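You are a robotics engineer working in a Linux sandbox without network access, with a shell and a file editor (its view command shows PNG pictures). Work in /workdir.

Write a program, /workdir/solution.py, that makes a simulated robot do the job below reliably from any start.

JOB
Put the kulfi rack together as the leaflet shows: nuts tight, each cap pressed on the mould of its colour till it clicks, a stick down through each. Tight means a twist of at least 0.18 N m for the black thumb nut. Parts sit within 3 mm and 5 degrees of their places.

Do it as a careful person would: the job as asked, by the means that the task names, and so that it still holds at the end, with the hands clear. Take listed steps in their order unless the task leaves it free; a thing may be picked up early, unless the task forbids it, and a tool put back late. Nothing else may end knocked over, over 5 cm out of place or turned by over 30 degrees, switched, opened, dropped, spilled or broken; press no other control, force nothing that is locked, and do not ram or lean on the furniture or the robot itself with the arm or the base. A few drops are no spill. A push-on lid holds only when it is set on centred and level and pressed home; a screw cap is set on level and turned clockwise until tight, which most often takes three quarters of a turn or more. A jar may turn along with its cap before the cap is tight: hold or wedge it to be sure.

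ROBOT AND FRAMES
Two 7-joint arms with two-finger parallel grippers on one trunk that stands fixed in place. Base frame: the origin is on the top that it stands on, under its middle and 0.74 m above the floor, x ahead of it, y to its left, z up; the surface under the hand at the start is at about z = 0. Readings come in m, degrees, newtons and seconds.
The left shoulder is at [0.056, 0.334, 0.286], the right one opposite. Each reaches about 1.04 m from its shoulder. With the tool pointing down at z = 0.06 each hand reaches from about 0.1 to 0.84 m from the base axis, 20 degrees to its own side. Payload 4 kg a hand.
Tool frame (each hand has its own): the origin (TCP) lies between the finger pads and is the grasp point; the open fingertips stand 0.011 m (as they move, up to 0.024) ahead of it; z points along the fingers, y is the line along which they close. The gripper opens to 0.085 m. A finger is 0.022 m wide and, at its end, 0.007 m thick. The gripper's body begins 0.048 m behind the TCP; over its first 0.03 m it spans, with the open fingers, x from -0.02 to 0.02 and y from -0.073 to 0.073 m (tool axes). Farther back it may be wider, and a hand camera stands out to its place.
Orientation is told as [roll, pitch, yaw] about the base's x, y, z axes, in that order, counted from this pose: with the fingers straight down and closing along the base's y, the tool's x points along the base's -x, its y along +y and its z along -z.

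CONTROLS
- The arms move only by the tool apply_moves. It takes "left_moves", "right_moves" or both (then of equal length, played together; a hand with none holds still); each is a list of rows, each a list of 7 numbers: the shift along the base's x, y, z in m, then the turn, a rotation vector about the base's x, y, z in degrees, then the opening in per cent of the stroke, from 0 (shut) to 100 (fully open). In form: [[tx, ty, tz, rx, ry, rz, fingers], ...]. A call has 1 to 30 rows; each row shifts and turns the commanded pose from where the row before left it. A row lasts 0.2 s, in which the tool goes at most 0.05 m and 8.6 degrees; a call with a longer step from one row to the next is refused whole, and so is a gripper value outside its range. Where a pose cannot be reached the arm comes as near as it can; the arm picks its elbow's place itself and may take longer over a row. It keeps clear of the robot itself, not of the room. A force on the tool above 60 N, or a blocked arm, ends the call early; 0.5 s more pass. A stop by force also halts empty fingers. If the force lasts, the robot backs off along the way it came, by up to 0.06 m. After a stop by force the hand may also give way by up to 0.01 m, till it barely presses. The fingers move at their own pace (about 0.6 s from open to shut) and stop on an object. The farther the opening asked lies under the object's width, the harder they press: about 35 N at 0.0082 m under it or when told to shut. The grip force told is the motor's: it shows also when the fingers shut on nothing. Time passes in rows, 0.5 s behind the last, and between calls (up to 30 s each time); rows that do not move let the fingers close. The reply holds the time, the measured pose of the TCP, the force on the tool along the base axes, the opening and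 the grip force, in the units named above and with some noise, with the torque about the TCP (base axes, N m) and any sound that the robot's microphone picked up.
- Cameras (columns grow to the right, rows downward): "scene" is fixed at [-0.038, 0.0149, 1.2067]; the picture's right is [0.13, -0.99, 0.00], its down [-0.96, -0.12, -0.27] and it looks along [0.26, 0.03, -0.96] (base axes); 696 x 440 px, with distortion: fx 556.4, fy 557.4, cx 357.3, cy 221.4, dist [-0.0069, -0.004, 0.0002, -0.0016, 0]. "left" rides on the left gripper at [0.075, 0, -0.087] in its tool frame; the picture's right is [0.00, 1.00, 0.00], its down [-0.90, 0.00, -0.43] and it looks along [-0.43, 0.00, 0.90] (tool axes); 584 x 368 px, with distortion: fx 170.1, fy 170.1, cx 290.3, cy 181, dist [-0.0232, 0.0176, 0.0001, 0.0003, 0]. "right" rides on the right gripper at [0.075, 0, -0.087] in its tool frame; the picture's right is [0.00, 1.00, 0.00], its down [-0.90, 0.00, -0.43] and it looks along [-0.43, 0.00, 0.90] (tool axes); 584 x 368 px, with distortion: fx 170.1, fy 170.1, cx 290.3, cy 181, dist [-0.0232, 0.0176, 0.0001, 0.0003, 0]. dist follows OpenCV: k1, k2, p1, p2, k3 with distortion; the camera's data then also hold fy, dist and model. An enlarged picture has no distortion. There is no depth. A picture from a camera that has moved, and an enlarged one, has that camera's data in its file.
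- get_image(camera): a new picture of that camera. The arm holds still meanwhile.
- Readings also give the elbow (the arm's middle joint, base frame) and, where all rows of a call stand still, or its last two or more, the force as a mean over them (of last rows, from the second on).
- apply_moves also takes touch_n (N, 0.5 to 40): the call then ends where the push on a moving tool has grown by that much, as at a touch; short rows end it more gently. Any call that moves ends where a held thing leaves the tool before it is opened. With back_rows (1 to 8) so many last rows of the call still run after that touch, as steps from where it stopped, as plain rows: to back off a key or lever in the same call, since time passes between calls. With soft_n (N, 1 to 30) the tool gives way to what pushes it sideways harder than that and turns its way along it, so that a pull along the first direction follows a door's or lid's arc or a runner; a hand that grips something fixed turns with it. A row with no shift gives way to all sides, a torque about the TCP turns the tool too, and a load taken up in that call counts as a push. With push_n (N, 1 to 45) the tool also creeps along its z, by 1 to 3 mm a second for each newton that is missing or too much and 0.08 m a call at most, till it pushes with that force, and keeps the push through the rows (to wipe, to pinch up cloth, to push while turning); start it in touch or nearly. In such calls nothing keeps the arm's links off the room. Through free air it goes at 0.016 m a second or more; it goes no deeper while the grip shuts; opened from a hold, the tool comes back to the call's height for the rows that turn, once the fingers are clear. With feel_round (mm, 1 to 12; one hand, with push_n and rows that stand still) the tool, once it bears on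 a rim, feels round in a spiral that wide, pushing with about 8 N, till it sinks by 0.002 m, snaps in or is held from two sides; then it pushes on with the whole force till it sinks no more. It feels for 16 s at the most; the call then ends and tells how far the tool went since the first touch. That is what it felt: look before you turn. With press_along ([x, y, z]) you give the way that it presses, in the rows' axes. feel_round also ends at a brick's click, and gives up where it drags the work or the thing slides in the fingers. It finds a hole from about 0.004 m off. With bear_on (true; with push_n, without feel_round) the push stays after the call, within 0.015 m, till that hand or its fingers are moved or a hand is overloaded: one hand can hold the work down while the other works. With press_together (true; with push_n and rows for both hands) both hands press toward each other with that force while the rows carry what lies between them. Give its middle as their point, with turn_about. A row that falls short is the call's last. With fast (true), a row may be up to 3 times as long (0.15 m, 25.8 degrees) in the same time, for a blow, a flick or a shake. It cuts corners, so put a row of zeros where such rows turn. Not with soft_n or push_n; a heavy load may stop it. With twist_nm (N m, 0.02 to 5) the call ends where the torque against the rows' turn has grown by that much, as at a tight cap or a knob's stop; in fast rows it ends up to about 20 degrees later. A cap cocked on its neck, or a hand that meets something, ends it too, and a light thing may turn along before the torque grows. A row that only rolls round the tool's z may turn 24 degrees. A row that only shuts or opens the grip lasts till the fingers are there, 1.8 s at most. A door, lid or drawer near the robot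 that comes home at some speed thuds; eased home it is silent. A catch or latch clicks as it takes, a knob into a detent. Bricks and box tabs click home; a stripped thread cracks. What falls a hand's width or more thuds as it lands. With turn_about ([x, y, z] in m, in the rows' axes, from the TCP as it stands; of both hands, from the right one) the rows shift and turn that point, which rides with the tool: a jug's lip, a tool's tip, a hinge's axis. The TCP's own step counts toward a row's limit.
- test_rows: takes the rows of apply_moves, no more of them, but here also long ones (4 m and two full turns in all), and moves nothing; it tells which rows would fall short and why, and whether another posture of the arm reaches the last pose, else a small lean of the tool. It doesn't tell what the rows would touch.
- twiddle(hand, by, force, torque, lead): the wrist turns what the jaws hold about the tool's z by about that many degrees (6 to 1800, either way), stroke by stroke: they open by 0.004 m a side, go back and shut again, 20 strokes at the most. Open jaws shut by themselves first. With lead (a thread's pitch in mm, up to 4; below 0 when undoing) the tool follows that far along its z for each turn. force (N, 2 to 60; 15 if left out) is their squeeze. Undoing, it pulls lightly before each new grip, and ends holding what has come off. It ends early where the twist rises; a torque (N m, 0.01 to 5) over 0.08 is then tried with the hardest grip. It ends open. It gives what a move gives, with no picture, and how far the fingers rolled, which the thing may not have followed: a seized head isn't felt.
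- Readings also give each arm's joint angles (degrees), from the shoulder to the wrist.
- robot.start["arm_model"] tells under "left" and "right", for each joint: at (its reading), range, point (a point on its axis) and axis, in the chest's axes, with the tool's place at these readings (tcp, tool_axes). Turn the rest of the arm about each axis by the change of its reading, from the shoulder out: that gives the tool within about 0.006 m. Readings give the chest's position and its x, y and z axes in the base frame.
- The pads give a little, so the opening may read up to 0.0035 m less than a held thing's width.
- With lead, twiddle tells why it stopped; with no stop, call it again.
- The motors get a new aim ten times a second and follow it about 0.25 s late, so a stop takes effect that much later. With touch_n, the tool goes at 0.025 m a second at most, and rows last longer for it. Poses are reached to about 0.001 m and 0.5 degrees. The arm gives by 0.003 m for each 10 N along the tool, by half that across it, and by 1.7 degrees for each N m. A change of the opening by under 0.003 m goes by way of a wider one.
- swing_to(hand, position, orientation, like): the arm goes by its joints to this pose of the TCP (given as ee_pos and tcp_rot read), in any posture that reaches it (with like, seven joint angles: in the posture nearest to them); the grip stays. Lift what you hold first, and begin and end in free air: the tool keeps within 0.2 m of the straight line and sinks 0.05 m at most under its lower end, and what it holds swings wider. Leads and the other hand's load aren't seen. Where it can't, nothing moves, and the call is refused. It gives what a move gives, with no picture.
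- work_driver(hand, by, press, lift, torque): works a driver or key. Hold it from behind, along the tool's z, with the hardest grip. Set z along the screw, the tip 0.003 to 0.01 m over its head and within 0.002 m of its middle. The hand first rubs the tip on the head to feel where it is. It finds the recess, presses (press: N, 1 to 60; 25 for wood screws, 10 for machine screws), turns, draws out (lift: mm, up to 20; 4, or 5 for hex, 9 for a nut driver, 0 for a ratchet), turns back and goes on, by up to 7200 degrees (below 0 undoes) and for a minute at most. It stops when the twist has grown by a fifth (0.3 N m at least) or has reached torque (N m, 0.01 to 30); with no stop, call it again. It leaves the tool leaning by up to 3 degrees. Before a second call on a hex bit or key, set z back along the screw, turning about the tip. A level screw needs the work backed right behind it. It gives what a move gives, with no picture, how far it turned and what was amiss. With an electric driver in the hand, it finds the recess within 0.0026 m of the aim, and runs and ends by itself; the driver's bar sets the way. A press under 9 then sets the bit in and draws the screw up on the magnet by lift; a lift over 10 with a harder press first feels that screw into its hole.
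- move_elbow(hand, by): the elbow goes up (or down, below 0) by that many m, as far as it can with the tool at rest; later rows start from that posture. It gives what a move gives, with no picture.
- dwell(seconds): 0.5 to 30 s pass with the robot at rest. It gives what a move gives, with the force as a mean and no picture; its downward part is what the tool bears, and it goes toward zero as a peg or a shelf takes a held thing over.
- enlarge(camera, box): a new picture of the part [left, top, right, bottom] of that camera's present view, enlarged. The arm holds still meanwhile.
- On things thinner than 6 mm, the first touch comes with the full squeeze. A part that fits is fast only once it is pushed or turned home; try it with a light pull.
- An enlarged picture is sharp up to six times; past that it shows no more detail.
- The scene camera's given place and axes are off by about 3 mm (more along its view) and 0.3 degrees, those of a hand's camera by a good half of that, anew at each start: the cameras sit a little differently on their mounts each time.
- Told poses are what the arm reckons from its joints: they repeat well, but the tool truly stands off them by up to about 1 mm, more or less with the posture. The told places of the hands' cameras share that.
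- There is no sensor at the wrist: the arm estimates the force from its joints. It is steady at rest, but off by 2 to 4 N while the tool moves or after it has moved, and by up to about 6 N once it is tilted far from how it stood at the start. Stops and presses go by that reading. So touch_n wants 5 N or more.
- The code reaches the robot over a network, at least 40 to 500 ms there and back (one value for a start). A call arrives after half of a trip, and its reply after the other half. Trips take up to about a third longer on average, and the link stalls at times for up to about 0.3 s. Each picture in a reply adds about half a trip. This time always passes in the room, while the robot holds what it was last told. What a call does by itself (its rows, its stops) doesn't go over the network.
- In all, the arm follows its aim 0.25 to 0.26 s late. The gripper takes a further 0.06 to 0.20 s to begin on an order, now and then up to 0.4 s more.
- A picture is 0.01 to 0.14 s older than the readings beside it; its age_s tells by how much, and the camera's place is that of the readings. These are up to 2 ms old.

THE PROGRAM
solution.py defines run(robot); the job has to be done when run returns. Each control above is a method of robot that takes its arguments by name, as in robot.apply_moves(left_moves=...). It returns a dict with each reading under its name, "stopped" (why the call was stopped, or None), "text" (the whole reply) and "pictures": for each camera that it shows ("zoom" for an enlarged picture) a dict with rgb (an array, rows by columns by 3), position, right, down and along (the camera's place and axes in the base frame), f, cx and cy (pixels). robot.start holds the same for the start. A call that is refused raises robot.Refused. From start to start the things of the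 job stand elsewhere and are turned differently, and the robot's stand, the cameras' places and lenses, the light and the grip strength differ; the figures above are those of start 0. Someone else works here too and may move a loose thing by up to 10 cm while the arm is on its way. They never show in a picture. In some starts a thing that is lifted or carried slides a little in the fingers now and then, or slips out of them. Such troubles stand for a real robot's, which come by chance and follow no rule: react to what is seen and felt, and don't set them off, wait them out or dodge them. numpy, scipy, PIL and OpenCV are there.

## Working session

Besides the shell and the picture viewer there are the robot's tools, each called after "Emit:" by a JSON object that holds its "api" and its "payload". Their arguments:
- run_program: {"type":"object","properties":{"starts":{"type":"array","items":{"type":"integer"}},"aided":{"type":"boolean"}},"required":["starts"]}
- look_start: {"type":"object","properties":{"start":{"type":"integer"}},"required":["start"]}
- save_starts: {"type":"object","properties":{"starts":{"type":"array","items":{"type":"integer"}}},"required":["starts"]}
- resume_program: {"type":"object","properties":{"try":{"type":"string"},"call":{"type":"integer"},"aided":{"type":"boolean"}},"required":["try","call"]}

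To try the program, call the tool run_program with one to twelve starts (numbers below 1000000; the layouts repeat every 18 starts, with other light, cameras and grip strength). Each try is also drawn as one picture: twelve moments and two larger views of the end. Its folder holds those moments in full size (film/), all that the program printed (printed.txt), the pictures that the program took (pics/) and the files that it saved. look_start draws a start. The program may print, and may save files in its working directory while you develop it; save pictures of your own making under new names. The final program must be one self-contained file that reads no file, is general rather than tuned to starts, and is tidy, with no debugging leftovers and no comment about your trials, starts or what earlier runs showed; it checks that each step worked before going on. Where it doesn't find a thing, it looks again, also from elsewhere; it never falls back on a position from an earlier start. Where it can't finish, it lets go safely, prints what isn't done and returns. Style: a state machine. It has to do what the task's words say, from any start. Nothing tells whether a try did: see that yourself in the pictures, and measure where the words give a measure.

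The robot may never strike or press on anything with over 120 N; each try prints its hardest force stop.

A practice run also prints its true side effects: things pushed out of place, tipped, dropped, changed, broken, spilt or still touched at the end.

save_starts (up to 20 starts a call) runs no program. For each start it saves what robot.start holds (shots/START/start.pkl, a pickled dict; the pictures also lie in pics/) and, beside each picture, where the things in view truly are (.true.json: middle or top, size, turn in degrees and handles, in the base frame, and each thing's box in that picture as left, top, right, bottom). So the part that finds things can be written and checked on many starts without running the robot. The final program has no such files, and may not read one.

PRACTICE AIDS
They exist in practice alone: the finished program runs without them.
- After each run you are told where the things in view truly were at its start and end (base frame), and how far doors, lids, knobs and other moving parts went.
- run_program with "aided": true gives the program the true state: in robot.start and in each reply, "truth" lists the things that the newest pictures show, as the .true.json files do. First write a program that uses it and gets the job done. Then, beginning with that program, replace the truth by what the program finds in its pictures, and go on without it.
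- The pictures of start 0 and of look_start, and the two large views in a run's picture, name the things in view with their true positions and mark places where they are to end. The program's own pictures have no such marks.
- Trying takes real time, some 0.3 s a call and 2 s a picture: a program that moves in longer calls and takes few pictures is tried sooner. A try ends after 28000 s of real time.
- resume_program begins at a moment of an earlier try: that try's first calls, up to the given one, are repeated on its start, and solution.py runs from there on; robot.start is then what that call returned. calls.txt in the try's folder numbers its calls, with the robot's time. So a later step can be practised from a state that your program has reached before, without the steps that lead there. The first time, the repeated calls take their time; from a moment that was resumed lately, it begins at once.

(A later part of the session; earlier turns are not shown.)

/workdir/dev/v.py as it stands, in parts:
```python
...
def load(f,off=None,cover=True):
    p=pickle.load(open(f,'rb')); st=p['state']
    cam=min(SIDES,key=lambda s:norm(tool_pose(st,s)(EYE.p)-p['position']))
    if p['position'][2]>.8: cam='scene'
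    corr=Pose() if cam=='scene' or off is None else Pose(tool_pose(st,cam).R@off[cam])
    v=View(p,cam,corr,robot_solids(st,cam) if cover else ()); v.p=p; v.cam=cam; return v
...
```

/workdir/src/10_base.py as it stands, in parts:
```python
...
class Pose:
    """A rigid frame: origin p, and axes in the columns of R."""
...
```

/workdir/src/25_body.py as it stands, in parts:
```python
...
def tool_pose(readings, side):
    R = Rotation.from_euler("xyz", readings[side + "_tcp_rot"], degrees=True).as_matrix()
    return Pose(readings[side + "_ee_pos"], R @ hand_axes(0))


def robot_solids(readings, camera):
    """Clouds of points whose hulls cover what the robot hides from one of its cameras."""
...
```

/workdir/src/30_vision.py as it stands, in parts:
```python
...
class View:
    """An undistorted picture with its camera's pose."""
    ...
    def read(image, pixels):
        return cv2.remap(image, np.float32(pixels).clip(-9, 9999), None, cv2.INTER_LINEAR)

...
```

```bash
cd /workdir; ls runs/018_start8 ; ls runs/018_start8/pics | wc -l; sed -n 1,135p runs/018_start8/log.txt | cut -c1-190
```

```text
calls.txt
film
film.png
log.txt
pics
printed.txt
rec.pkl
solution.py
248
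[0s #0] PREPARE 
    #2 swing_to  -> [ 219.8 -680.5  250. ] yaw 114.6 tilt 179.9 F [0.1, -0.1, 0.4] w 0.0852 g 0.1 q3 0.3 heard None stop 
      #4 fit pads dark (6, 6, 6) s 0.42 n 322 d [-1.4  0.1  1.7] [-1.4  0.1  1.7] yaw -0.0 tilt 0.0 | no truth near
    #6 swing_to  -> [219.9 680.1 250.2] yaw -114.5 tilt 179.9 F [0.4, -1.1, -1.4] w 0.0852 g 0.0 q3 2.4 heard None stop 
      #8 fit pads dark (6, 6, 6) s 0.54 n 322 d [ 1.3 -2.  -1.5] [ 1.3 -2.  -1.5] yaw -0.0 tilt 0.0 | no truth near
[17s #8] SURVEY 
    review LEAFLET bright [ 599.8 -224.7   -0.3] yaw -89.9 tilt 0.0 s 0.68
    review BASE bright [ 357.9 -118.4   -0.2] yaw -91.4 tilt 0.0 s 0.77
    review GUIDE bright [ 269.7 -458.9   19.6] yaw 92.8 tilt 0.0 s 0.91
    review BLACK_TRAY dark [339.1 187.   -0.3] yaw 90.9 tilt 0.0 s 0.66
    review BROWN_TRAY dark [ 333.3 -453.7    0.2] yaw -86.6 tilt 0.0 s 0.73
    review CAP pink [291.5 220.2   4.1] yaw -0.0 tilt 0.0 s 0.69
    review MOULD pink [455.6 274.5   0. ] yaw 0.0 tilt 0.0 s 0.67
    review CAP green [293.4 129.7   4. ] yaw -0.0 tilt 0.0 s 0.74
    review MOULD green [411.8  86.8   4. ] yaw 0.0 tilt 0.0 s 0.58
    review CAP orange [195.6 380.6  -0. ] yaw 0.0 tilt 0.0 s 0.81
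    review MOULD orange [ 240.  -105.7   -0. ] yaw -0.0 tilt 0.0 s 0.67
    review CAP blue [106.4 216.7   0.1] yaw 0.0 tilt 0.0 s 0.78
    review MOULD blue [468.5 191.2   0. ] yaw -0.0 tilt 0.0 s 0.52
    review STICK bamboo [ 346.8 -465.5    4. ] yaw 0.0 tilt 1.4 s 0.73
    review STICK bamboo [ 343.8 -427.     4. ] yaw -0.0 tilt 2.0 s 0.66
    review STICK bamboo [ 339.6 -344.7    4.2] yaw -86.6 tilt 1.0 s 0.62
    review STICK bamboo [ 345.8 -381.5    4.3] yaw -86.7 tilt 2.3 s 0.51
    review NUT black [ 569.4 -521.5   -0. ] yaw -0.0 tilt 0.0 s 0.81
    review NUT black [ 420.2 -520.9    4. ] yaw 0.0 tilt 0.0 s 0.63
    review took 16.9
[57s #26] CHOOSE 
    plan 0.2s right cost 4.4 w 0.056 pick [ 269.8 -459.8   36. ] yaw 92.8 tilt 175.0 place [ 357.9 -119.4   65.2] yaw 88.6 tilt 175.0 spot None
[57s #26] REACH guide
    review took 0.2
      #29 fit GUIDE bright (8, 8, 3) s 0.90 n 387 d [ 2.  -1.5 -0.3] [ 271.7 -460.4   19.3] yaw 92.8 tilt 0.0 | holed guide err [-0.3 -0.4 -0.7] tilt 0
      #29 fit GUIDE bright (10, 10, 10) s 0.90 n 387 d [ 2.  -1.5 -0.5] [ 271.8 -460.4   19.2] yaw 92.8 tilt 0.1 | holed guide err [-0.2 -0.4 -0.8] tilt 0
      #31 fit GUIDE bright (8, 8, 3) s 0.87 n 272 d [0.4 0.1 0.1] [ 272.1 -460.3   19.4] yaw 92.8 tilt 0.0 | holed guide err [ 0.1 -0.3 -0.6] tilt 0
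      #31 fit GUIDE bright (10, 10, 10) s 0.88 n 271 d [0.4 0.1 0.1] [ 272.1 -460.3   19.4] yaw 92.8 tilt 0.4 | holed guide err [ 0.1 -0.3 -0.6] tilt 0
    #33 apply_moves {'touch_n': 7} -> [ 271.5 -461.4   35.9] yaw 92.4 tilt 175.3 F [-0.2, -0.2, 1.5] w 0.072 g 0.1 q3 -7.9 heard None stop 
[83s #35] GRASP guide
[86s #37] CARRY guide
[90s #38] AIM guide
      #40 fit GUIDE bright (4, 0.6, 1) s 0.72 n 202 d [ 0.2 -1.1 -0.6] [ 268.1 -117.1  107.7] yaw 88.5 tilt 3.2 | holed guide err [ 0.1 -1.2 -0.3] tilt 3
      #40 fit GUIDE bright (12, 1, 14) s 0.74 n 203 d [ 0.2 -1.  -1. ] [ 268.2 -117.   107.3] yaw 88.5 tilt 3.1 | holed guide err [ 0.2 -1.1 -0.7] tilt 3
      #41 fit BASE bright (8, 8, 3) s 0.69 n 668 d [ 1.3 -1.8 -0.3] [ 359.2 -120.2   -0.6] yaw -91.3 tilt 0.0 | kulfi rack base err [ 0.2 -0.2 -0.3] tilt 0
      #43 fit GUIDE bright (4, 0.6, 1) s 0.63 n 201 d [-0.1  0.3 -0. ] [ 359.8 -119.9  107.8] yaw 88.6 tilt 0.5 | holed guide err [-0.2 -0.9 -0.2] tilt 0
      #43 fit GUIDE bright (12, 1, 14) s 0.63 n 201 d [-0.2  0.2  0. ] [ 359.8 -119.9  107.8] yaw 88.6 tilt 0.6 | holed guide err [-0.2 -0.9 -0.2] tilt 0
[94s #43] INSERT guide
    #51 apply_moves {'touch_n': 7} -> [ 359.1 -119.7   66.1] yaw 88.6 tilt 178.0 F [-0.2, -0.6, 2.2] w 0.056 g 37.9 q3 -20.3 heard None stop stopped in row 13 (right hand): the force on the 
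[104s #51] RELEASE guide
[106s #53] VERIFY guide
      #55 fit GUIDE bright (8, 8, 3) s 0.74 n 348 d [0.5 0.  0.2] [ 359.7 -120.2   48.7] yaw -91.3 tilt 0.0 | holed guide err [ 0.7 -0.2 -0.3] tilt 0
      #55 fit GUIDE bright (10, 10, 10) s 0.75 n 348 d [0.5 0.  0.3] [ 359.7 -120.2   48.8] yaw -91.3 tilt 0.1 | holed guide err [ 0.7 -0.2 -0.2] tilt 0
[106s #55] CHOOSE guide
    plan 0.7s right cost 2.6 w 0.025500000000000002 pick [ 420.2 -520.9   36. ] yaw 152.2 tilt 180.0 place [361.9   4.7  84.5] yaw 0.2 tilt 180.0 spot None
[106s #55] REACH first nut
    review took 0.2
      #58 fit NUT black (8, 8, 1) s 0.49 n 101 d [ 2.1 -0.7 -0.1] [ 422.3 -521.6    3.8] yaw -0.0 tilt 0.0 | black thumb nut err [ 0.3  0.4 -0.2] tilt 0
      #58 fit NUT black (10, 10, 10) s 0.54 n 101 d [ 1.  -0.3 -3.1] [ 421.3 -521.2    0.9] yaw -0.2 tilt 0.8 | black thumb nut err [-0.8  0.7 -3.1] tilt 0
      #60 fit NUT black (8, 8, 1) s 0.53 n 101 d [ 0.4 -0.4  0.1] [ 422.7 -522.     3.9] yaw -0.0 tilt 0.0 | black thumb nut err [ 0.7 -0.  -0.1] tilt 0
      #60 fit NUT black (10, 10, 10) s 0.56 n 101 d [ 1.1 -0.8  1.3] [ 423.1 -522.3    5.2] yaw -0.3 tilt 2.1 | black thumb nut err [ 1.4 -0.5  1.2] tilt 0
    #62 apply_moves {'touch_n': 7} -> [ 422.5 -522.5   36.4] yaw 152.0 tilt 179.9 F [0.9, 1.4, 0.1] w 0.0416 g 0.0 q3 -27.4 heard None stop 
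[118s #63] GRASP first nut
[121s #65] CARRY first nut
[127s #66] AIM first nut
      #67 fit NUT black (4, 0.6, 1) s 0.61 n 57 d [-1.5 -0.7 -0.4] [360.    4.4 110. ] yaw 0.0 tilt 0.5 | black thumb nut err [-1.9 -0.6 -1. ] tilt 0
      #67 fit NUT black (12, 1, 14) s 0.69 n 60 d [-0.9 -0.9 -1.2] [360.6   4.1 109.2] yaw 0.0 tilt 0.6 | black thumb nut err [-1.4 -0.9 -1.8] tilt 0
      #68 fit RACK bright (8, 8, 3) s 0.70 n 614 d [-1.5 -0.4  0.1] [ 357.7 -120.6   -0.5] yaw -91.5 tilt 0.0 | kulfi rack base err [-1.3 -0.6 -0.2] tilt 0
      #70 fit NUT black (4, 0.6, 1) s 0.72 n 61 d [-0.4  0.1  0. ] [360.8   4.3  80.2] yaw -0.1 tilt 0.2 | black thumb nut err [-1.2 -0.8 -1.8] tilt 1
      #70 fit NUT black (12, 1, 14) s 0.73 n 61 d [-0.6  0.1  0.2] [360.5   4.3  80.4] yaw -0.1 tilt 0.7 | black thumb nut err [-1.3 -0.8 -1.6] tilt 1
      #71 fit RACK bright (8, 8, 3) s 0.65 n 541 d [-0.2  0.3 -0. ] [ 357.5 -120.3   -0.5] yaw -91.4 tilt 0.0 | kulfi rack base err [-1.5 -0.3 -0.3] tilt 0
[129s #71] INSERT first nut
    #79 apply_moves {'touch_n': 7} -> [361.8   5.4  90.9] yaw 0.2 tilt 179.6 F [-0.5, -0.7, 2.5] w 0.0256 g 37.0 q3 -73.5 heard None stop 
[139s #79] SCREW first nut
    #80 apply_moves {'push_n': 5, 'twist_nm': 0.5} -> [362.3   5.2  90. ] yaw 90.4 tilt 179.6 F [-0.2, -0.1, 5.6] w 0.0256 g 37.1 q3 -1.9 heard None stop 
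    #83 apply_moves {'twist_nm': 0.25} -> [361.9   5.4  88.5] yaw 89.8 tilt 179.6 F [2.0, -3.0, 1.7] w 0.0252 g 10.3 q3 67.3 heard None stop 
    #86 apply_moves {'twist_nm': 0.25} -> [361.    5.4  88.6] yaw 90.8 tilt 179.7 F [-1.8, 1.0, 2.2] w 0.0252 g 11.3 q3 68.7 heard None stop 
    #89 apply_moves {'twist_nm': 0.25} -> [361.6   6.1  88.1] yaw 90.5 tilt 179.7 F [0.6, 1.4, 0.9] w 0.0252 g 11.6 q3 69.5 heard None stop 
    #92 apply_moves {'twist_nm': 0.25} -> [360.8   5.5  86.9] yaw 90.5 tilt 179.6 F [0.7, -0.7, 0.8] w 0.0252 g 11.7 q3 65.4 heard None stop 
    #95 apply_moves {'twist_nm': 0.25} -> [361.1   5.6  86.3] yaw 90.6 tilt 179.9 F [0.3, 0.4, 0.6] w 0.0252 g 11.5 q3 65.0 heard None stop 
    #98 apply_moves {'twist_nm': 0.25} -> [362.1   5.4  85.3] yaw 90.1 tilt 179.7 F [-0.2, 2.8, 1.7] w 0.0252 g 11.4 q3 69.4 heard None stop 
    #101 apply_moves {'twist_nm': 0.25} -> [362.1   5.3  85.2] yaw -163.7 tilt 179.5 F [1.0, 0.0, 0.9] w 0.0252 g 30.0 q3 -21.4 heard None stop stopped in row 19 (right hand): the torque gre
    #102 apply_moves {'twist_nm': 0.5} -> [362.    5.3  85.2] yaw -175.3 tilt 179.6 F [3.1, -2.3, 3.6] w 0.0252 g 29.9 q3 -18.1 heard None stop 
    #105 apply_moves {'twist_nm': 0.25} -> [362.2   5.3  85.5] yaw -33.1 tilt 179.7 F [0.9, 1.1, 1.9] w 0.0256 g 33.8 q3 -68.2 heard None stop stopped in row 5 (right hand): the torque grew 
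    #106 apply_moves {'twist_nm': 0.5} -> [362.1   5.2  85.5] yaw -45.0 tilt 179.7 F [0.0, 1.6, 0.1] w 0.0256 g 33.1 q3 -65.7 heard None stop 
[238s #106] RELEASE first nut
[240s #108] VERIFY first nut
      #110 fit RACK bright (8, 8, 3) s 0.69 n 366 d [-0.6  0.4 -0.5] [ 356.8 -119.9   -1. ] yaw -91.6 tilt 0.0 | kulfi rack base err [-2.1  0.1 -0.8] tilt 0
      #110 fit NUT black (8, 8, 1) s 0.60 n 101 d [-0.5  0.4  0. ] [359.8   5.5  52. ] yaw -91.6 tilt 0.0 | black thumb nut err [-2.2  0.5 -1. ] tilt 0
      #110 fit NUT black (10, 10, 10) s 0.63 n 101 d [-1.4  1.1  2.5] [359.4   5.9  54.5] yaw -91.7 tilt 3.3 | black thumb nut err [-3.   1.2  1.5] tilt 0
[240s #110] CHOOSE first nut
    plan 0.6s right cost 3.1 w 0.025500000000000002 pick [ 569.4 -521.5   32. ] yaw 170.2 tilt 180.0 place [ 353.4 -244.8   84.1] yaw -33.7 tilt 180.0 spot None
[240s #110] REACH second nut
    #113 swing_to  -> [ 220.2 -680.4  250.1] yaw 114.8 tilt 179.9 F [-1.0, 0.7, 0.4] w 0.0416 g 0.0 q3 1.6 heard None stop 
    review took 0.0
      #116 fit NUT black (8, 8, 1) s 0.52 n 101 d [ 3.1 -0.7  0.1] [ 572.5 -522.2    0. ] yaw -0.0 tilt 0.0 | black thumb nut err [0.5 0.8 0. ] tilt 0
      #116 fit NUT black (10, 10, 10) s 0.55 n 101 d [ 2.2 -0.3 -1.5] [ 571.2 -521.7   -1.5] yaw 0.4 tilt 3.0 | black thumb nut err [-0.4  1.2 -1.5] tilt 0
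      #118 fit NUT black (8, 8, 1) s 0.02 n 101 d [ 1.8  0.6 -0. ] [ 574.3 -521.6    0. ] yaw -0.0 tilt 0.0 | no truth near
      #118 fit NUT black (10, 10, 10) s 0.03 n 101 d [ 2.5  0.5 -1.5] [ 575.  -521.7   -1.5] yaw -0.0 tilt 0.3 | no truth near
  !! SETBACK the second nut is not where it was expected {'left': [-69.1, 13.8, -4.2, 101.7, 0.8, 64.1, -0.5], 'right': [-27.9, 48.2, -12.7, 83.0, 12.4, 50.2, 1.5]}
[258s #118] RECOVER second nut
    review NUT black [ 541.5 -576.2   -0. ] yaw -0.0 tilt 0.0 s 0.76
    review took 2.5
[261s #121] CHOOSE second nut
    plan 0.7s right cost 3.1 w 0.025500000000000002 pick [ 541.5 -576.2   32.1] yaw 157.1 tilt 180.0 place [ 353.4 -244.8   84.1] yaw -33.7 tilt 180.0 spot None
[261s #121] REACH second nut
    review took 0.1
      #124 fit NUT black (8, 8, 1) s 0.55 n 101 d [-0.2 -0.6 -0. ] [ 541.3 -576.9   -0. ] yaw 0.0 tilt 0.0 | black thumb nut err [ 0.3  0.1 -0. ] tilt 0
      #124 fit NUT black (10, 10, 10) s 0.56 n 101 d [-0.6 -0.6 -0.6] [ 540.5 -577.    -0.6] yaw -1.1 tilt 2.5 | black thumb nut err [-0.1  0.2 -0.6] tilt 0
      #126 fit NUT black (8, 8, 1) s 0.60 n 101 d [-0.1 -0.1  0. ] [ 541.1 -577.     0. ] yaw 0.0 tilt 0.0 | black thumb nut err [ 0.1 -0.   0. ] tilt 0
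      #126 fit NUT black (10, 10, 10) s 0.59 n 101 d [-0.  -0.2  0.2] [ 541.  -577.     0.2] yaw 0.2 tilt 1.2 | black thumb nut err [ 0.2 -0.1  0.2] tilt 0
    #128 apply_moves {'touch_n': 7} -> [ 540.7 -576.5   32.6] yaw 157.3 tilt 179.7 F [1.5, 1.1, 0.8] w 0.0416 g 0.0 q3 -10.3 heard None stop 
[272s #130] GRASP second nut
[275s #132] CARRY second nut
[281s #133] AIM second nut
      #134 fit NUT black (4, 0.6, 1) s 0.31 n 55 d [-1.3  0.5 -0.1] [ 353.  -243.9  113.1] yaw -33.5 tilt 0.2 | black thumb nut err [-2.   1.   0.1] tilt 0
      #134 fit NUT black (12, 1, 14) s 0.68 n 62 d [-0.9 -1.  -1.9] [ 353.2 -245.4  111.2] yaw -33.6 tilt 1.5 | black thumb nut err [-1.6 -0.5 -1.8] tilt 0
      #135 fit RACK bright (8, 8, 3) s 0.70 n 567 d [-0.   0.4  1.1] [ 356.8 -119.4    0. ] yaw -91.4 tilt 0.0 | kulfi rack base err [-2.1  0.6  0.3] tilt 0
      #137 fit NUT black (4, 0.6, 1) s 0.71 n 64 d [-0.2 -0.4  0.1] [ 353.7 -243.7   80.8] yaw -33.8 tilt 0.3 | black thumb nut err [-1.3 -0.7 -2.2] tilt 2
      #137 fit NUT black (12, 1, 14) s 0.73 n 66 d [-0.5 -0.3  0.4] [ 353.4 -243.7   81.1] yaw -33.8 tilt 0.2 | black thumb nut err [-1.6 -0.7 -1.9] tilt 2
      #138 fit RACK bright (8, 8, 3) s 0.68 n 474 d [ 0.2  0.  -0.1] [ 357.  -119.4   -0. ] yaw -91.3 tilt 0.1 | kulfi rack base err [-2.   0.6  0.2] tilt 0
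[283s #138] INSERT second nut
    #146 apply_moves {'touch_n': 7} -> [ 354.5 -243.6   91.1] yaw -34.0 tilt 179.1 F [-0.5, -2.7, 2.2] w 0.0252 g 29.5 q3 -52.0 heard None stop stopped in row 7 (right hand): the force on th
[292s #146] SCREW second nut
    #147 apply_moves {'push_n': 5, 'twist_nm': 0.5} -> [ 355.2 -244.7   89.8] yaw 57.5 tilt 179.3 F [-0.1, -4.1, 4.9] w 0.0252 g 30.5 q3 26.0 heard None stop 
    #150 apply_moves {'twist_nm': 0.25} -> [ 355.  -243.6   88.1] yaw 56.7 tilt 179.6 F [2.5, -1.6, 0.0] w 0.0252 g 11.0 q3 80.8 heard None stop 
    #153 apply_moves {'twist_nm': 0.25} -> [ 355.2 -244.1   87.9] yaw 57.0 tilt 179.8 F [-0.2, -0.4, 0.7] w 0.0252 g 11.1 q3 72.9 heard None stop 
    #156 apply_moves {'twist_nm': 0.25} -> [ 356.2 -243.2   86.9] yaw 56.0 tilt 179.5 F [0.6, -1.4, 1.2] w 0.0252 g 11.1 q3 77.3 heard None stop 
    #159 apply_moves {'twist_nm': 0.25} -> [ 354.4 -244.    87.1] yaw 56.9 tilt 179.5 F [1.0, 0.4, 1.3] w 0.0252 g 10.8 q3 61.3 heard None stop 
    #162 apply_moves {'twist_nm': 0.25} -> [ 355.1 -243.5   85.9] yaw 56.6 tilt 179.9 F [-0.6, -0.5, 1.5] w 0.0252 g 11.8 q3 73.7 heard None stop 
    #165 apply_moves {'twist_nm': 0.25} -> [ 354.6 -242.9   85.3] yaw 56.2 tilt 179.7 F [2.2, 0.6, -1.7] w 0.0252 g 29.8 q3 5.4 heard None stop 
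    #168 apply_moves {'twist_nm': 0.25} -> [ 354.5 -243.5   85.4] yaw 56.8 tilt 179.9 F [2.1, 1.0, 1.5] w 0.0252 g 29.9 q3 -20.1 heard None stop 
    #171 apply_moves {'twist_nm': 0.25} -> [ 355.1 -243.7   85.9] yaw -52.1 tilt 179.7 F [0.1, 2.4, 1.4] w 0.0252 g 29.6 q3 -95.6 heard None stop stopped in row 3 (right hand): the torque gr
    #172 apply_moves {'twist_nm': 0.5} -> [ 354.8 -243.3   85.9] yaw -63.4 tilt 179.7 F [1.6, -0.7, 2.5] w 0.0252 g 30.1 q3 -93.9 heard None stop 
    #175 apply_moves {'twist_nm': 0.25} -> [ 354.7 -243.4   85.8] yaw -34.8 tilt 179.8 F [-0.1, -0.4, 1.6] w 0.0252 g 32.6 q3 -98.6 heard None stop stopped in row 2 (right hand): the torque 
    #176 apply_moves {'twist_nm': 0.5} -> [ 354.3 -243.4   85.8] yaw -45.7 tilt 179.8 F [0.2, 0.9, 2.2] w 0.0256 g 34.7 q3 -97.5 heard None stop 
[403s #176] RELEASE second nut
[406s #178] VERIFY second nut
      #180 fit RACK bright (8, 8, 3) s 0.71 n 446 d [-0.9  1.1  0.2] [ 356.1 -118.2    0.2] yaw -91.8 tilt 0.1 | kulfi rack base err [-2.9 -0.2  0.4] tilt 0
```

View /workdir/runs/018_start14/film.png

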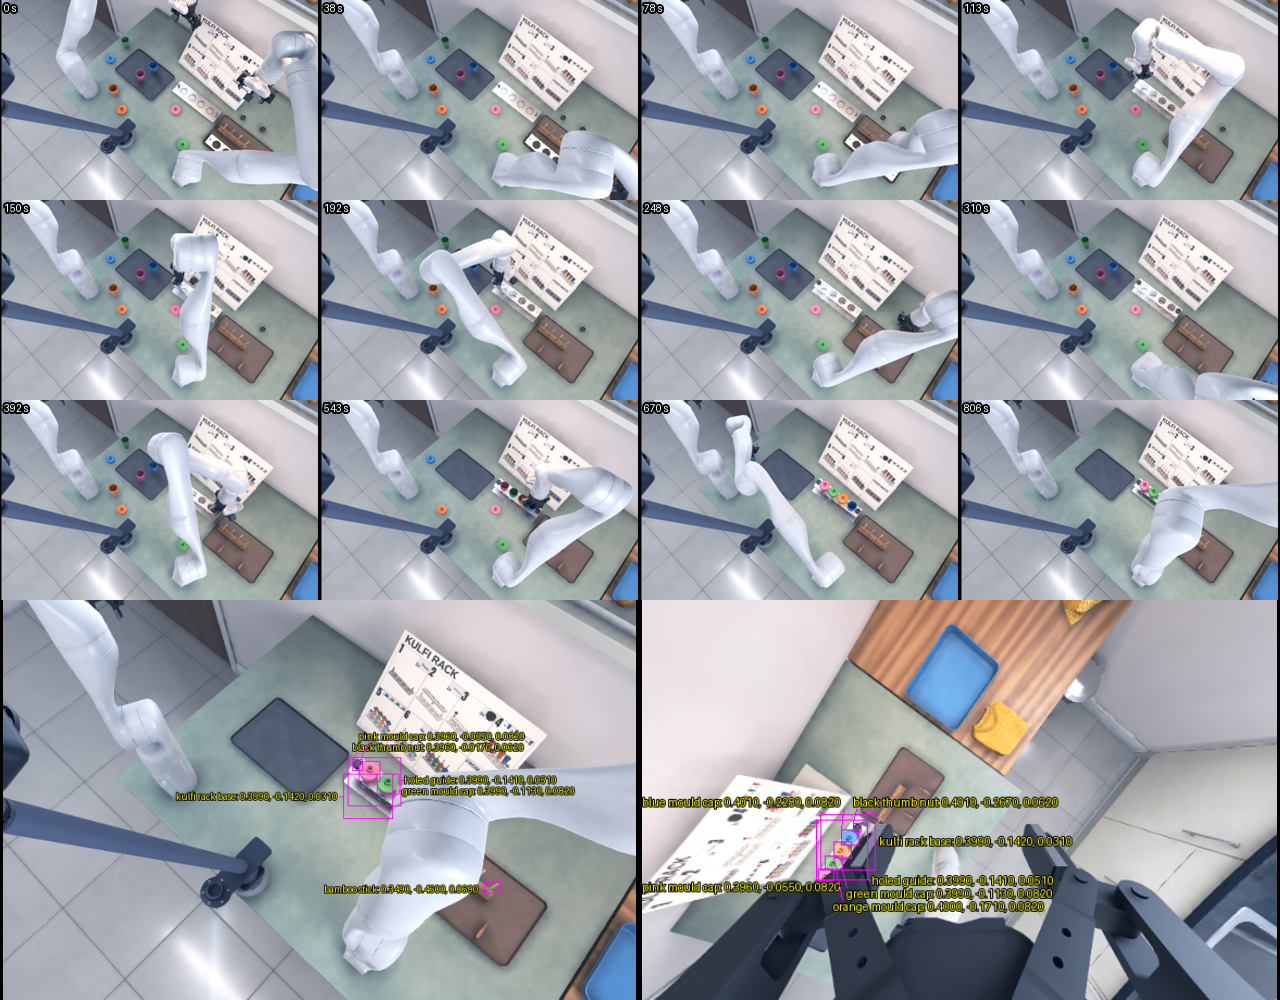

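```bash
cd /workdir; grep -n "orange cap" runs/018_start8/log.txt | head -3; awk '/REACH orange cap/{f=1} f{print; n++} n>48{exit}' runs/018_start8/log.txt | cut -c1-200; echo; grep -B12 -A8 -m1 SETBACK runs/018_start14/log.txt | cut -c1-230
```

```text
307:[653s #342] REACH orange cap
314:[684s #353] GRASP orange cap
315:[687s #355] CARRY orange cap
[653s #342] REACH orange cap
    review took 0.1
      #347 fit CAP orange (8, 8, 1) s 0.73 n 186 d [-1.2  0.7  0.4] [194.4 381.3   0.4] yaw 0.0 tilt 0.0 | orange mould cap err [-1.6  1.3  0.4] tilt 0
      #347 fit CAP orange (10, 10, 10) s 0.76 n 186 d [-1.2  0.7  1.3] [194.3 381.2   1.3] yaw -0.2 tilt 0.2 | orange mould cap err [-1.6  1.2  1.3] tilt 0
      #349 fit CAP orange (8, 8, 1) s 0.69 n 149 d [-0.4 -0.   0.2] [193.9 381.3   0.6] yaw 0.0 tilt 0.0 | orange mould cap err [-2.1  1.3  0.6] tilt 0
      #349 fit CAP orange (10, 10, 10) s 0.62 n 148 d [-1.  -3.1 -2.9] [193.6 379.1  -2.4] yaw -0.0 tilt 4.1 | orange mould cap err [-2.6 -1.8 -2.4] tilt 0
    #351 apply_moves {'touch_n': 7} -> [194.3 378.7  39.4] yaw -102.4 tilt 170.0 F [-0.1, 1.1, 1.5] w 0.0344 g 0.0 q3 -43.0 heard None stop 
[684s #353] GRASP orange cap
[687s #355] CARRY orange cap
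[691s #356] AIM orange cap
      #357 fit CAP orange (4, 0.6, 1) s 0.71 n 117 d [-0.8  0.2  0.1] [ 355.6 -144.9  130.3] yaw -136.5 tilt 0.3 | orange mould cap err [-0.3  1.2  0.3] tilt 0
      #357 fit CAP orange (12, 1, 14) s 0.70 n 109 d [-2.5 -1.2  4.4] [ 356.  -144.3  135. ] yaw -136.5 tilt 13.4 | orange mould cap err [-2.  -0.2  4.7] tilt 0
      #358 fit RACK bright (8, 8, 3) s 0.74 n 327 d [-1.   0.3 -0.2] [ 357.1 -116.6   -0.4] yaw -92.0 tilt 0.1 | kulfi rack base err [-1.9  1.3 -0.2] tilt 0
      #358 fit MOULD orange (8, 8, 1) s 0.71 n 87 d [ 0.2 -0.3  0. ] [ 356.9 -145.2    9.4] yaw -90.7 tilt 0.5 | orange kulfi mould err [-0.3  1.6  1.4] tilt 0
      #358 fit MOULD orange (10, 10, 10) s 0.73 n 89 d [-0.3 -0.7  1.4] [ 355.8 -146.2   10.8] yaw -90.4 tilt 0.8 | orange kulfi mould err [-0.8  1.2  2.8] tilt 0
      #360 fit CAP orange (4, 0.6, 1) s 0.76 n 116 d [-0.8  0.1  0. ] [ 357.  -145.6   95.7] yaw -137.0 tilt 0.1 | orange mould cap err [-1.   0.4  0.7] tilt 1
      #360 fit CAP orange (12, 1, 14) s 0.78 n 116 d [-1.   0.2  0.4] [ 356.9 -145.4   96. ] yaw -137.0 tilt 0.6 | orange mould cap err [-1.1  0.5  1. ] tilt 1
      #361 fit RACK bright (8, 8, 3) s 0.75 n 296 d [-0.2 -0.3 -0.1] [ 356.9 -116.8   -0.6] yaw -92.0 tilt 0.2 | kulfi rack base err [-2.1  1.1 -0.3] tilt 0
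      #361 fit MOULD orange (8, 8, 1) s 0.55 n 40 d [-6.7  2.2  0. ] [ 350.  -143.3    9.3] yaw -90.8 tilt 0.5 | orange kulfi mould err [-7.2  3.5  1.3] tilt 0
      #361 fit MOULD orange (10, 10, 10) s 0.55 n 34 d [1.7 0.  1.7] [ 359.6 -145.5   11. ] yaw -91.4 tilt 2.4 | orange kulfi mould err [1.2 1.4 3. ] tilt 0
[693s #361] INSERT orange cap
    #364 apply_moves {'touch_n': 7} -> [ 348.7 -146.   117.3] yaw -136.6 tilt 168.9 F [-0.3, 1.3, 2.0] w 0.0184 g 27.4 q3 -45.0 heard None stop stopped in row 5 (right hand): the force on the tool cha
    #365 apply_moves {'touch_n': 7} -> [ 349.7 -146.   117. ] yaw -136.6 tilt 169.2 F [-0.1, 1.0, 2.0] w 0.0184 g 26.9 q3 -45.5 heard None stop stopped in row 3 (right hand): the force on the tool cha
    #366 apply_moves {'push_n': 8, 'feel_round': 3, 'press_along': [0, 0, -1]} -> [ 352.1 -149.   109.1] yaw -137.3 tilt 168.3 F [-0.3, 0.7, 1.7] w 0.0184 g 27.1 q3 -40.5 heard snap stop stopped in ro
    #367 apply_moves {'touch_n': 7} -> [ 352.7 -148.7  109.1] yaw -137.3 tilt 168.3 F [0.8, -0.1, 2.4] w 0.0184 g 26.6 q3 -40.3 heard None stop stopped in row 3 (right hand): the force on the tool cha
[711s #367] PRESS orange cap
    #368 apply_moves {'push_n': 12, 'press_along': [0, 0, -1]} -> [ 353.2 -148.3  108.6] yaw -137.3 tilt 167.9 F [0.5, 0.0, 10.8] w 0.0184 g 27.6 q3 -39.6 heard None stop 
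[713s #368] RELEASE orange cap
[716s #370] VERIFY orange cap
      #372 fit RACK bright (8, 8, 3) s 0.70 n 317 d [-0.   0.   0.2] [ 356.9 -116.8   -0.4] yaw -92.0 tilt 0.2 | kulfi rack base err [-2.2  1.1 -0.2] tilt 0
      #372 fit CAP orange (8, 8, 1) s 0.68 n 170 d [ 7.8 -2.4  0.6] [ 357.3 -146.1   70.1] yaw -92.0 tilt 0.2 | orange mould cap err [-1.7  0.9  0.1] tilt 0
      #372 fit CAP orange (10, 10, 10) s 0.79 n 183 d [ 7.9 -2.3  1.8] [ 357.5 -146.    71.3] yaw -91.8 tilt 0.4 | orange mould cap err [-1.6  1.   1.3] tilt 0
  !! SETBACK the orange cap does not sit in its place {'left': [-46.7, 14.1, 23.2, 102.3, -5.8, 64.9, 6.4], 'right': [-14.9, 16.7, -54.7, 127.3, 26.1, 33.3, -15.0]}
[716s #372] RECOVER orange cap
    review took 0.2
[719s #375] CHOOSE orange cap
    plan 0.9s right cost 0.1 w 0.018000000000000002 pick [ 357.2 -146.1  109.8] yaw -151.5 tilt 179.6 place [ 349.5 -143.8  108. ] yaw -147.8 tilt 179.8 spot None
[719s #375] REACH orange cap
    review took 0.3
      #379 fit CAP orange (8, 8, 1) s 0.77 n 186 d [ 0.6 -0.2 -0. ] [ 358.1 -146.2   71.3] yaw -91.8 tilt 0.4 | orange mould cap err [-1.   0.8  1.3] tilt 0
      #379 fit CAP orange (10, 10, 10) s 0.77 n 186 d [ 0.6 -0.2 -0.1] [ 358.1 -146.1   71.3] yaw -91.7 tilt 0.6 | orange mould cap err [-1.   0.8  1.3] tilt 0
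      #381 fit CAP orange (8, 8, 1) s 0.74 n 160 d [-0.2  0.1 -0.3] [ 357.9 -146.1   71. ] yaw -91.8 tilt 0.4 | orange mould cap err [-1.2  0.9  1. ] tilt 0
      #381 fit CAP orange (10, 10, 10) s 0.74 n 160 d [-0.2  0.1 -0.4] [ 357.9 -146.    70.9] yaw -91.7 tilt 0.8 | orange mould cap err [-1.2  0.9  0.9] tilt 0
    #383 apply_moves {'touch_n': 7} -> [ 356.9 -146.1  110. ] yaw -151.4 tilt 179.8 F [-1.4, 0.4, 2.6] w 0.0344 g 0.1 q3 -47.6 heard None stop 
[738s #385] GRASP orange cap
[741s #387] CARRY orange cap
[742s #388] AIM orange cap
      #389 fit CAP orange (4, 0.6, 1) s 0.76 n 119 d [-0.1  0.8 -0.2] [ 350.  -142.7  129.3] yaw -148.3 tilt 0.5 | orange mould cap err [-0.1  1.3  0.3] tilt 1
      #389 fit CAP orange (12, 1, 14) s 0.78 n 119 d [-0.2  0.9 -0.5] [ 349.8 -142.6  129. ] yaw -148.3 tilt 0.1 | orange mould cap err [-0.2  1.4 -0. ] tilt 1

    #138 apply_moves {'touch_n': 7} -> [ 401.5 -268.3   92.8] yaw -33.2 tilt 172.8 F [1.1, -2.0, 2.5] w 0.0252 g 29.3 q3 -57.1 heard None stop 
[266s #138] SCREW second nut
    #139 apply_moves {'push_n': 5, 'twist_nm': 0.5} -> [ 401.2 -270.2   87.1] yaw 52.7 tilt 173.4 F [0.2, -4.3, 4.1] w 0.026 g 29.8 q3 23.4 heard None stop 
    #142 apply_moves {'twist_nm': 0.25} -> [ 401.5 -267.5   89.7] yaw 52.9 tilt 179.5 F [-1.0, -3.0, -1.3] w 0.0252 g 10.5 q3 74.7 heard None stop 
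    #145 apply_moves {'twist_nm': 0.25} -> [ 401.9 -267.1   89.3] yaw -122.9 tilt 179.3 F [0.4, -0.7, -0.3] w 0.0252 g 10.8 q3 -10.7 heard None stop stopped in row 5 (right hand): the torque grew by the amount asked; the commanded
    #148 apply_moves {'twist_nm': 0.25} -> [ 401.3 -267.9   91. ] yaw -57.9 tilt 179.8 F [1.2, 0.2, -1.0] w 0.0252 g 29.3 q3 -66.5 heard None stop stopped in row 3 (right hand): the torque grew by the amount asked; the commanded p
    #149 apply_moves {'twist_nm': 0.5} -> [ 401.3 -267.9   90.9] yaw -69.5 tilt 179.8 F [0.3, 0.0, -0.9] w 0.0252 g 29.6 q3 -63.7 heard None stop 
[298s #149] RELEASE second nut
[300s #151] VERIFY second nut
      #153 fit RACK bright (8, 8, 3) s 0.68 n 360 d [1.4 0.4 0. ] [ 400.6 -141.3   -0.1] yaw -88.3 tilt 0.1 | kulfi rack base err [2.6 1.7 0.2] tilt 0
      #153 fit NUT black (8, 8, 1) s 0.43 n 101 d [ 0.1 -1.7  0.2] [ 404.4 -267.9   53.2] yaw -88.3 tilt 0.1 | black thumb nut err [ 3.4  0.1 -3.8] tilt 0
      #153 fit NUT black (10, 10, 10) s 0.55 n 101 d [-1.   0.1  4.9] [ 403.5 -266.5   57.9] yaw -87.0 tilt 2.8 | black thumb nut err [2.4 2.  0.9] tilt 0
  !! SETBACK the second nut does not sit in its place {'left': [-68.1, 14.1, -2.7, 101.3, 0.3, 64.6, 0.0], 'right': [-38.5, 38.3, -72.6, 116.8, 43.6, 58.6, 54.5]}
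[300s #153] RECOVER second nut
    review took 0.3
[303s #156] CHOOSE second nut
    plan 1.6s right cost 2.9 w 0.025500000000000002 pick [ 402.9 -265.    90. ] yaw -158.1 tilt 177.2 place [ 404.3 -266.2   85.1] yaw -27.9 tilt 179.9 spot None
[303s #156] REACH second nut
    #158 swing_to  -> [ 220.3 -679.4  250.5] yaw 114.7 tilt 179.8 F [0.1, -0.7, -1.8] w 0.0572 g 0.1 q3 1.0 heard None stop 
    review took 0.2
      #161 fit NUT black (8, 8, 1) s 0.53 n 101 d [ 0.4 -1.7 -0.1] [ 403.8 -268.1   57.8] yaw -87.0 tilt 2.4 | black thumb nut err [2.8 0.2 0.8] tilt 0
```

```bash
cd /workdir; cat > dev/r.py <<'E'
# helpers for recorded runs
exec(open('/workdir/dev/v.py').read())
import io,zlib,json,os,base64
NM={v:k for k,v in list(globals().items()) if isinstance(v,Shape)}
def fp(p): return f"{np.round(p.p*1000,1)} yaw {p.yaw:.1f} tilt {p.tilt:.1f}"
class _U(pickle.Unpickler):
    def persistent_load(s,n): return globals()[n]
class Run:
    def __init__(s,d):
        s.d=glob.glob(f'/workdir/runs/*{d}')[-1]; s.calls={}; s.states=[]; f=open(s.d+'/rec.pkl','rb'); s.pic={}
        pics=sorted(glob.glob(s.d+'/pics/*_zoom.png'),key=lambda p:int(os.path.basename(p).split('_')[0]))
        while True:
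            try: n,name,kw,r=pickle.load(f)
            except Exception: break
            if name=='STATE': s.states.append((n,kw,r)); continue
            s.calls[n]=(name,kw,r)
            if name=='enlarge' and 'refused' not in r and len(s.pic)<len(pics): s.pic[n]=pics[len(s.pic)]
    def readings(s,n):
        while 'left_ee_pos' not in s.calls[n][2]: n-=1
        return s.calls[n][2]
    def state(s,n):
        k,name,b=[x for x in s.states if x[0]<=n][-1]; d,arms=_U(io.BytesIO(zlib.decompress(b))).load(); d['arms']=arms; d['step']=name; d['n']=k; return d
    def picture(s,n): return dict(s.calls[n][2]['pictures']['zoom'],rgb=cv2.imread(s.pic[n])[...,::-1])
    def side(s,n):
        kw=s.calls[n][1]; return kw.get('camera') or kw.get('hand') or ('left' if 'left_moves' in kw else 'right')
    def tool(s,n): return tool_pose(s.readings(n),s.side(n))
    def view(s,n,off=None):
        h=s.side(n); off=s.state(max(n,12))['arms'][h]['eye_offset'] if off is None else off
        return View(s.picture(n),h,Pose(s.tool(n).R@off),robot_solids(s.readings(n),h))
    def truth(s,n):
        T=s.calls[n][2].get('truth') or []; return T['things'] if isinstance(T,dict) else T
    def show(s,a,b):
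        for n in range(a,b+1):
            name,kw,r=s.calls[n]; h=s.side(n)
            if name=='enlarge': print(n,'enlarge'); continue
            if 'refused' in r: print(n,name,r); continue
            rows=np.array(kw.get(h+'_moves',[[0]*7]))
            print(n,h[0],len(rows),(rows[:,:3].sum(0)*1e3).round(1),rows[:,3:6].sum(0).round(),round(rows[-1,6]),'->',fp(tool_pose(r,h)),np.round(r[h+'_joint angles']).astype(int),'F',r[h+'_contact_force'],r[h+'_width'],[l[:260] for l in r['text'].split('\n') if not l.startswith(('left','right','chest','t:'))] or '')
E
python - <<'E'
exec(open('/workdir/dev/r.py').read())
r=Run('018_start8'); r.show(66,92)
r=Run('018_start14'); r.show(405,424)
E
```

```text
66 r 27 [-60.9 526.3  12.1] [  0.  -0. 208.] 21 -> [361.6   5.1 142.5] yaw 0.3 tilt 179.9 [  7  56 -78  98  57  75  83] F [-0.4, 1.0, 1.3] 0.0256 
67 enlarge
68 enlarge
69 r 1 [  0.1   0.1 -28.7] [ 0. -1. -0.] 21 -> [361.9   5.  113.5] yaw 0.2 tilt 179.2 [  8  58 -75 101  60  72  81] F [-0.9, 1.0, 1.1] 0.0256 
70 enlarge
71 enlarge
72 r 1 [ -0.2   0.5 -14.7] [-0.  0.  0.] 21 -> [361.6   5.2  99.2] yaw 0.2 tilt 179.8 [  8  59 -74 101  61  71  80] F [-0.8, 0.4, -0.2] 0.0256 
73 r 1 [ 0.1  0.2 -0.3] [ 0. -0.  0.] 21 -> [361.3   5.2  99. ] yaw 0.2 tilt 179.2 [  8  58 -74 102  61  70  80] F [-0.4, 0.2, -0.1] 0.0256 
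74 r 1 [ 0.3  0.2 -0.1] [-0.  0.  0.] 21 -> [361.5   5.2  99.1] yaw 0.2 tilt 179.2 [  8  58 -74 102  61  70  80] F [-0.6, 0.3, -0.1] 0.0256 
75 r 1 [ 0.1  0.2 -0.2] [-0.  0.  0.] 21 -> [362.1   5.8  98.8] yaw 0.1 tilt 179.9 [  8  59 -74 101  61  71  80] F [0.1, 1.1, 2.7] 0.0256 
76 r 1 [-0.2 -0.2 -0. ] [ 0. -0.  0.] 21 -> [361.9   5.8  99. ] yaw 0.7 tilt 179.2 [  8  59 -74 102  62  70  80] F [0.0, 1.0, 2.3] 0.0256 
77 r 1 [-0.1 -0.2 -0.1] [-0.  0. -0.] 21 -> [362.    5.9  99. ] yaw 0.2 tilt 179.2 [  9  59 -73 101  61  70  80] F [-0.6, 0.6, 1.5] 0.0256 
78 r 1 [-0.2 -0.2 -0.1] [0. 0. 0.] 21 -> [361.5   4.9  98.5] yaw 0.1 tilt 179.5 [  8  59 -74 102  61  70  80] F [0.4, -0.1, 0.7] 0.0256 
79 r 6 [ 0.   0.  -9.2] [0. 0. 0.] 21 -> [361.8   5.4  90.9] yaw 0.2 tilt 179.6 [  8  60 -74 102  62  70  79] F [-0.5, -0.7, 2.5] 0.0256 
80 r 27 [0. 0. 0.] [   2.    1. -270.] 21 -> [362.3   5.2  90. ] yaw 90.4 tilt 179.6 [  46   35   -2  103    2   42 -139] F [-0.2, -0.1, 5.6] 0.0256 
81 r 13 [0. 0. 0.] [ -1.  -1. 270.] 42 -> [361.6   4.9  89.3] yaw 0.6 tilt 179.4 [  7  63 -78 102  66  74  77] F [-0.1, -0.4, -1.0] 0.0356 
82 r 2 [0.2 0.5 0.5] [-0.  0.  0.] 26 -> [362.4   5.6  90.2] yaw 0.4 tilt 179.8 [  8  64 -78 101  65  74  78] F [-1.0, -1.3, 3.0] 0.0256 
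83 r 12 [0. 0. 0.] [  -0.   -1. -270.] 26 -> [361.9   5.4  88.5] yaw 89.8 tilt 179.6 [ 87  52  67 104 -54  64 -90] F [2.0, -3.0, 1.7] 0.0252 
84 r 13 [0. 0. 0.] [  1.   1. 270.] 42 -> [362.3   5.7  89.4] yaw 1.1 tilt 179.8 [  9  58 -70 101  59  67  83] F [0.9, 0.9, 0.6] 0.0356 
85 r 2 [-0.5 -0.3 -0.4] [ 0. -0.  0.] 26 -> [360.9   6.4  89.2] yaw 0.9 tilt 179.7 [ 10  57 -70 101  59  67  82] F [-0.1, 2.6, 1.7] 0.0252 
86 r 12 [0. 0. 0.] [   1.   -1. -270.] 26 -> [361.    5.4  88.6] yaw 90.8 tilt 179.7 [ 88  52  69 105 -55  64 -88] F [-1.8, 1.0, 2.2] 0.0252 
87 r 13 [0. 0. 0.] [ -1.  -0. 270.] 42 -> [361.6   5.2  88.8] yaw 0.7 tilt 179.9 [ 10  56 -67 102  57  65  84] F [1.6, 0.8, 2.3] 0.0356 
88 r 2 [ 0.2  0.2 -0.5] [ 0. -0.  0.] 26 -> [361.7   6.   89.2] yaw 0.6 tilt 179.9 [ 10  56 -67 102  57  65  84] F [1.8, 1.7, 0.1] 0.0252 
89 r 12 [0. 0. 0.] [  -0.   -0. -270.] 26 -> [361.6   6.1  88.1] yaw 90.5 tilt 179.7 [ 88  53  70 105 -56  65 -88] F [0.6, 1.4, 0.9] 0.0252 
90 r 13 [0. 0. 0.] [  0.  -1. 270.] 42 -> [362.    5.6  88.5] yaw 0.4 tilt 179.5 [  9  59 -72 102  61  68  81] F [-0.7, 1.1, 1.4] 0.0356 
91 r 2 [-0.2 -0.2 -1. ] [-0. -0.  0.] 26 -> [361.1   5.5  87.4] yaw 0.4 tilt 179.9 [  9  59 -71 102  61  68  81] F [-1.4, -0.2, 0.8] 0.0252 
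92 r 12 [0. 0. 0.] [   0.    0. -270.] 26 -> [360.8   5.5  86.9] yaw 90.5 tilt 179.6 [ 87  50  65 105 -53  61 -90] F [0.7, -0.7, 0.8] 0.0252 
405 r 2 [0. 0. 0.] [0. 0. 0.] 12 -> [ 404.6 -226.5  108.4] yaw -151.6 tilt 176.6 [-124  -40 -117  115  -41   56   57] F [1.4, -1.0, 5.4] 0.0172 ['the right tool went since the first touch: [-0.0017, -0.0001, -0.0015]']
406 r 5 [ 0.   0.  -6.7] [0. 0. 0.] 12 -> [ 404.3 -226.2  108.6] yaw -152.1 tilt 176.5 [-124  -40 -117  115  -42   56   57] F [1.0, -0.7, 1.8] 0.0172 ["stopped in row 3 (right hand): the force on the tool changed by as much as was asked; the commanded pose now lies on the row's line, as far along as the tool got"]
407 r 3 [0. 0. 0.] [0. 0. 0.] 12 -> [ 404.2 -226.3  108.2] yaw -152.1 tilt 176.7 [-124  -40 -117  115  -42   56   57] F [1.4, -1.1, 11.7] 0.0172 
408 r 1 [0. 0. 0.] [0. 0. 0.] 40 -> [ 404.1 -226.2  108.4] yaw -152.1 tilt 176.7 [-124  -40 -117  115  -42   56   57] F [1.4, 0.0, 0.8] 0.0344 
409 r 2 [ 0.  0. 60.] [0. 0. 0.] 40 -> [ 403.6 -226.3  163.4] yaw -152.1 tilt 176.5 [-120  -35 -111  110  -35   64   52] F [0.1, 1.2, -0.6] 0.0344 
410 enlarge
411 enlarge
412 r 14 [-183.6 -453.7   86.6] [ -1.  -3. -93.] 40 -> [ 253.5 -596.2  235.1] yaw 128.4 tilt 179.5 [-175  -35  -86  110  -36   76   49] F [0.2, -1.1, 0.5] 0.0344 
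413 r 1 [0. 0. 0.] [0. 0. 0.] 59 -> [ 253.6 -596.   235.1] yaw 128.4 tilt 179.6 [-175  -35  -86  110  -36   76   49] F [0.2, -0.8, 0.1] 0.0504 
414 r 2 [ 0.  0. 60.] [0. 0. 0.] 59 -> [ 253.4 -595.8  295. ] yaw 128.4 tilt 179.6 [-172  -32  -81  103  -31   84   44] F [-1.2, -1.1, -1.4] 0.0504 
415 enlarge
416 r 3 [-33.4 -84.2 -45. ] [ -0.  -0. -14.] 59 -> [ 248.9 -609.7  288.1] yaw 126.0 tilt 179.7 [-176  -27  -89  102  -27   80   38] F [1.4, 0.5, -0.9] 0.0504 
417 r 1 [0. 0. 0.] [0. 0. 0.] 78 -> [ 249.  -609.7  288.1] yaw 126.0 tilt 179.6 [-175  -27  -89  103  -27   79   38] F [0.8, 0.4, -0.9] 0.0664 
418 r 2 [ 0.  0. 60.] [0. 0. 0.] 78 -> [ 248.9 -609.6  348.3] yaw 126.1 tilt 179.7 [-172  -24  -85   94  -24   89   34] F [0.0, 0.1, -1.4] 0.0664 
419 enlarge
420 r 3 [-28.9 -70.4 -98.3] [  0.  -0. -11.] 78 -> [ 245.9 -618.1  337.5] yaw 124.7 tilt 179.6 [-175  -25  -86   95  -25   87   35] F [1.2, -0.1, -0.5] 0.0664 
421 r 1 [0. 0. 0.] [0. 0. 0.] 97 -> [ 246.1 -618.   337.4] yaw 124.7 tilt 179.6 [-175  -25  -86   95  -25   87   35] F [0.5, -0.2, -0.6] 0.0824 
422 r 2 [ 0.  0. 60.] [0. 0. 0.] 97 -> [ 246.5 -618.6  397.8] yaw 124.7 tilt 179.5 [-175  -21  -87   84  -21   96   30] F [0.8, 1.1, -0.9] 0.0824 
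423 enlarge
424 r 4 [ -26.5  -61.4 -147.8] [  0.  -0. -10.] 97 -> [ 246.8 -619.3  395.9] yaw 124.7 tilt 179.6 [-176  -24  -84   85  -24   97   33] F [0.2, 0.4, -0.9] 0.0824 
```

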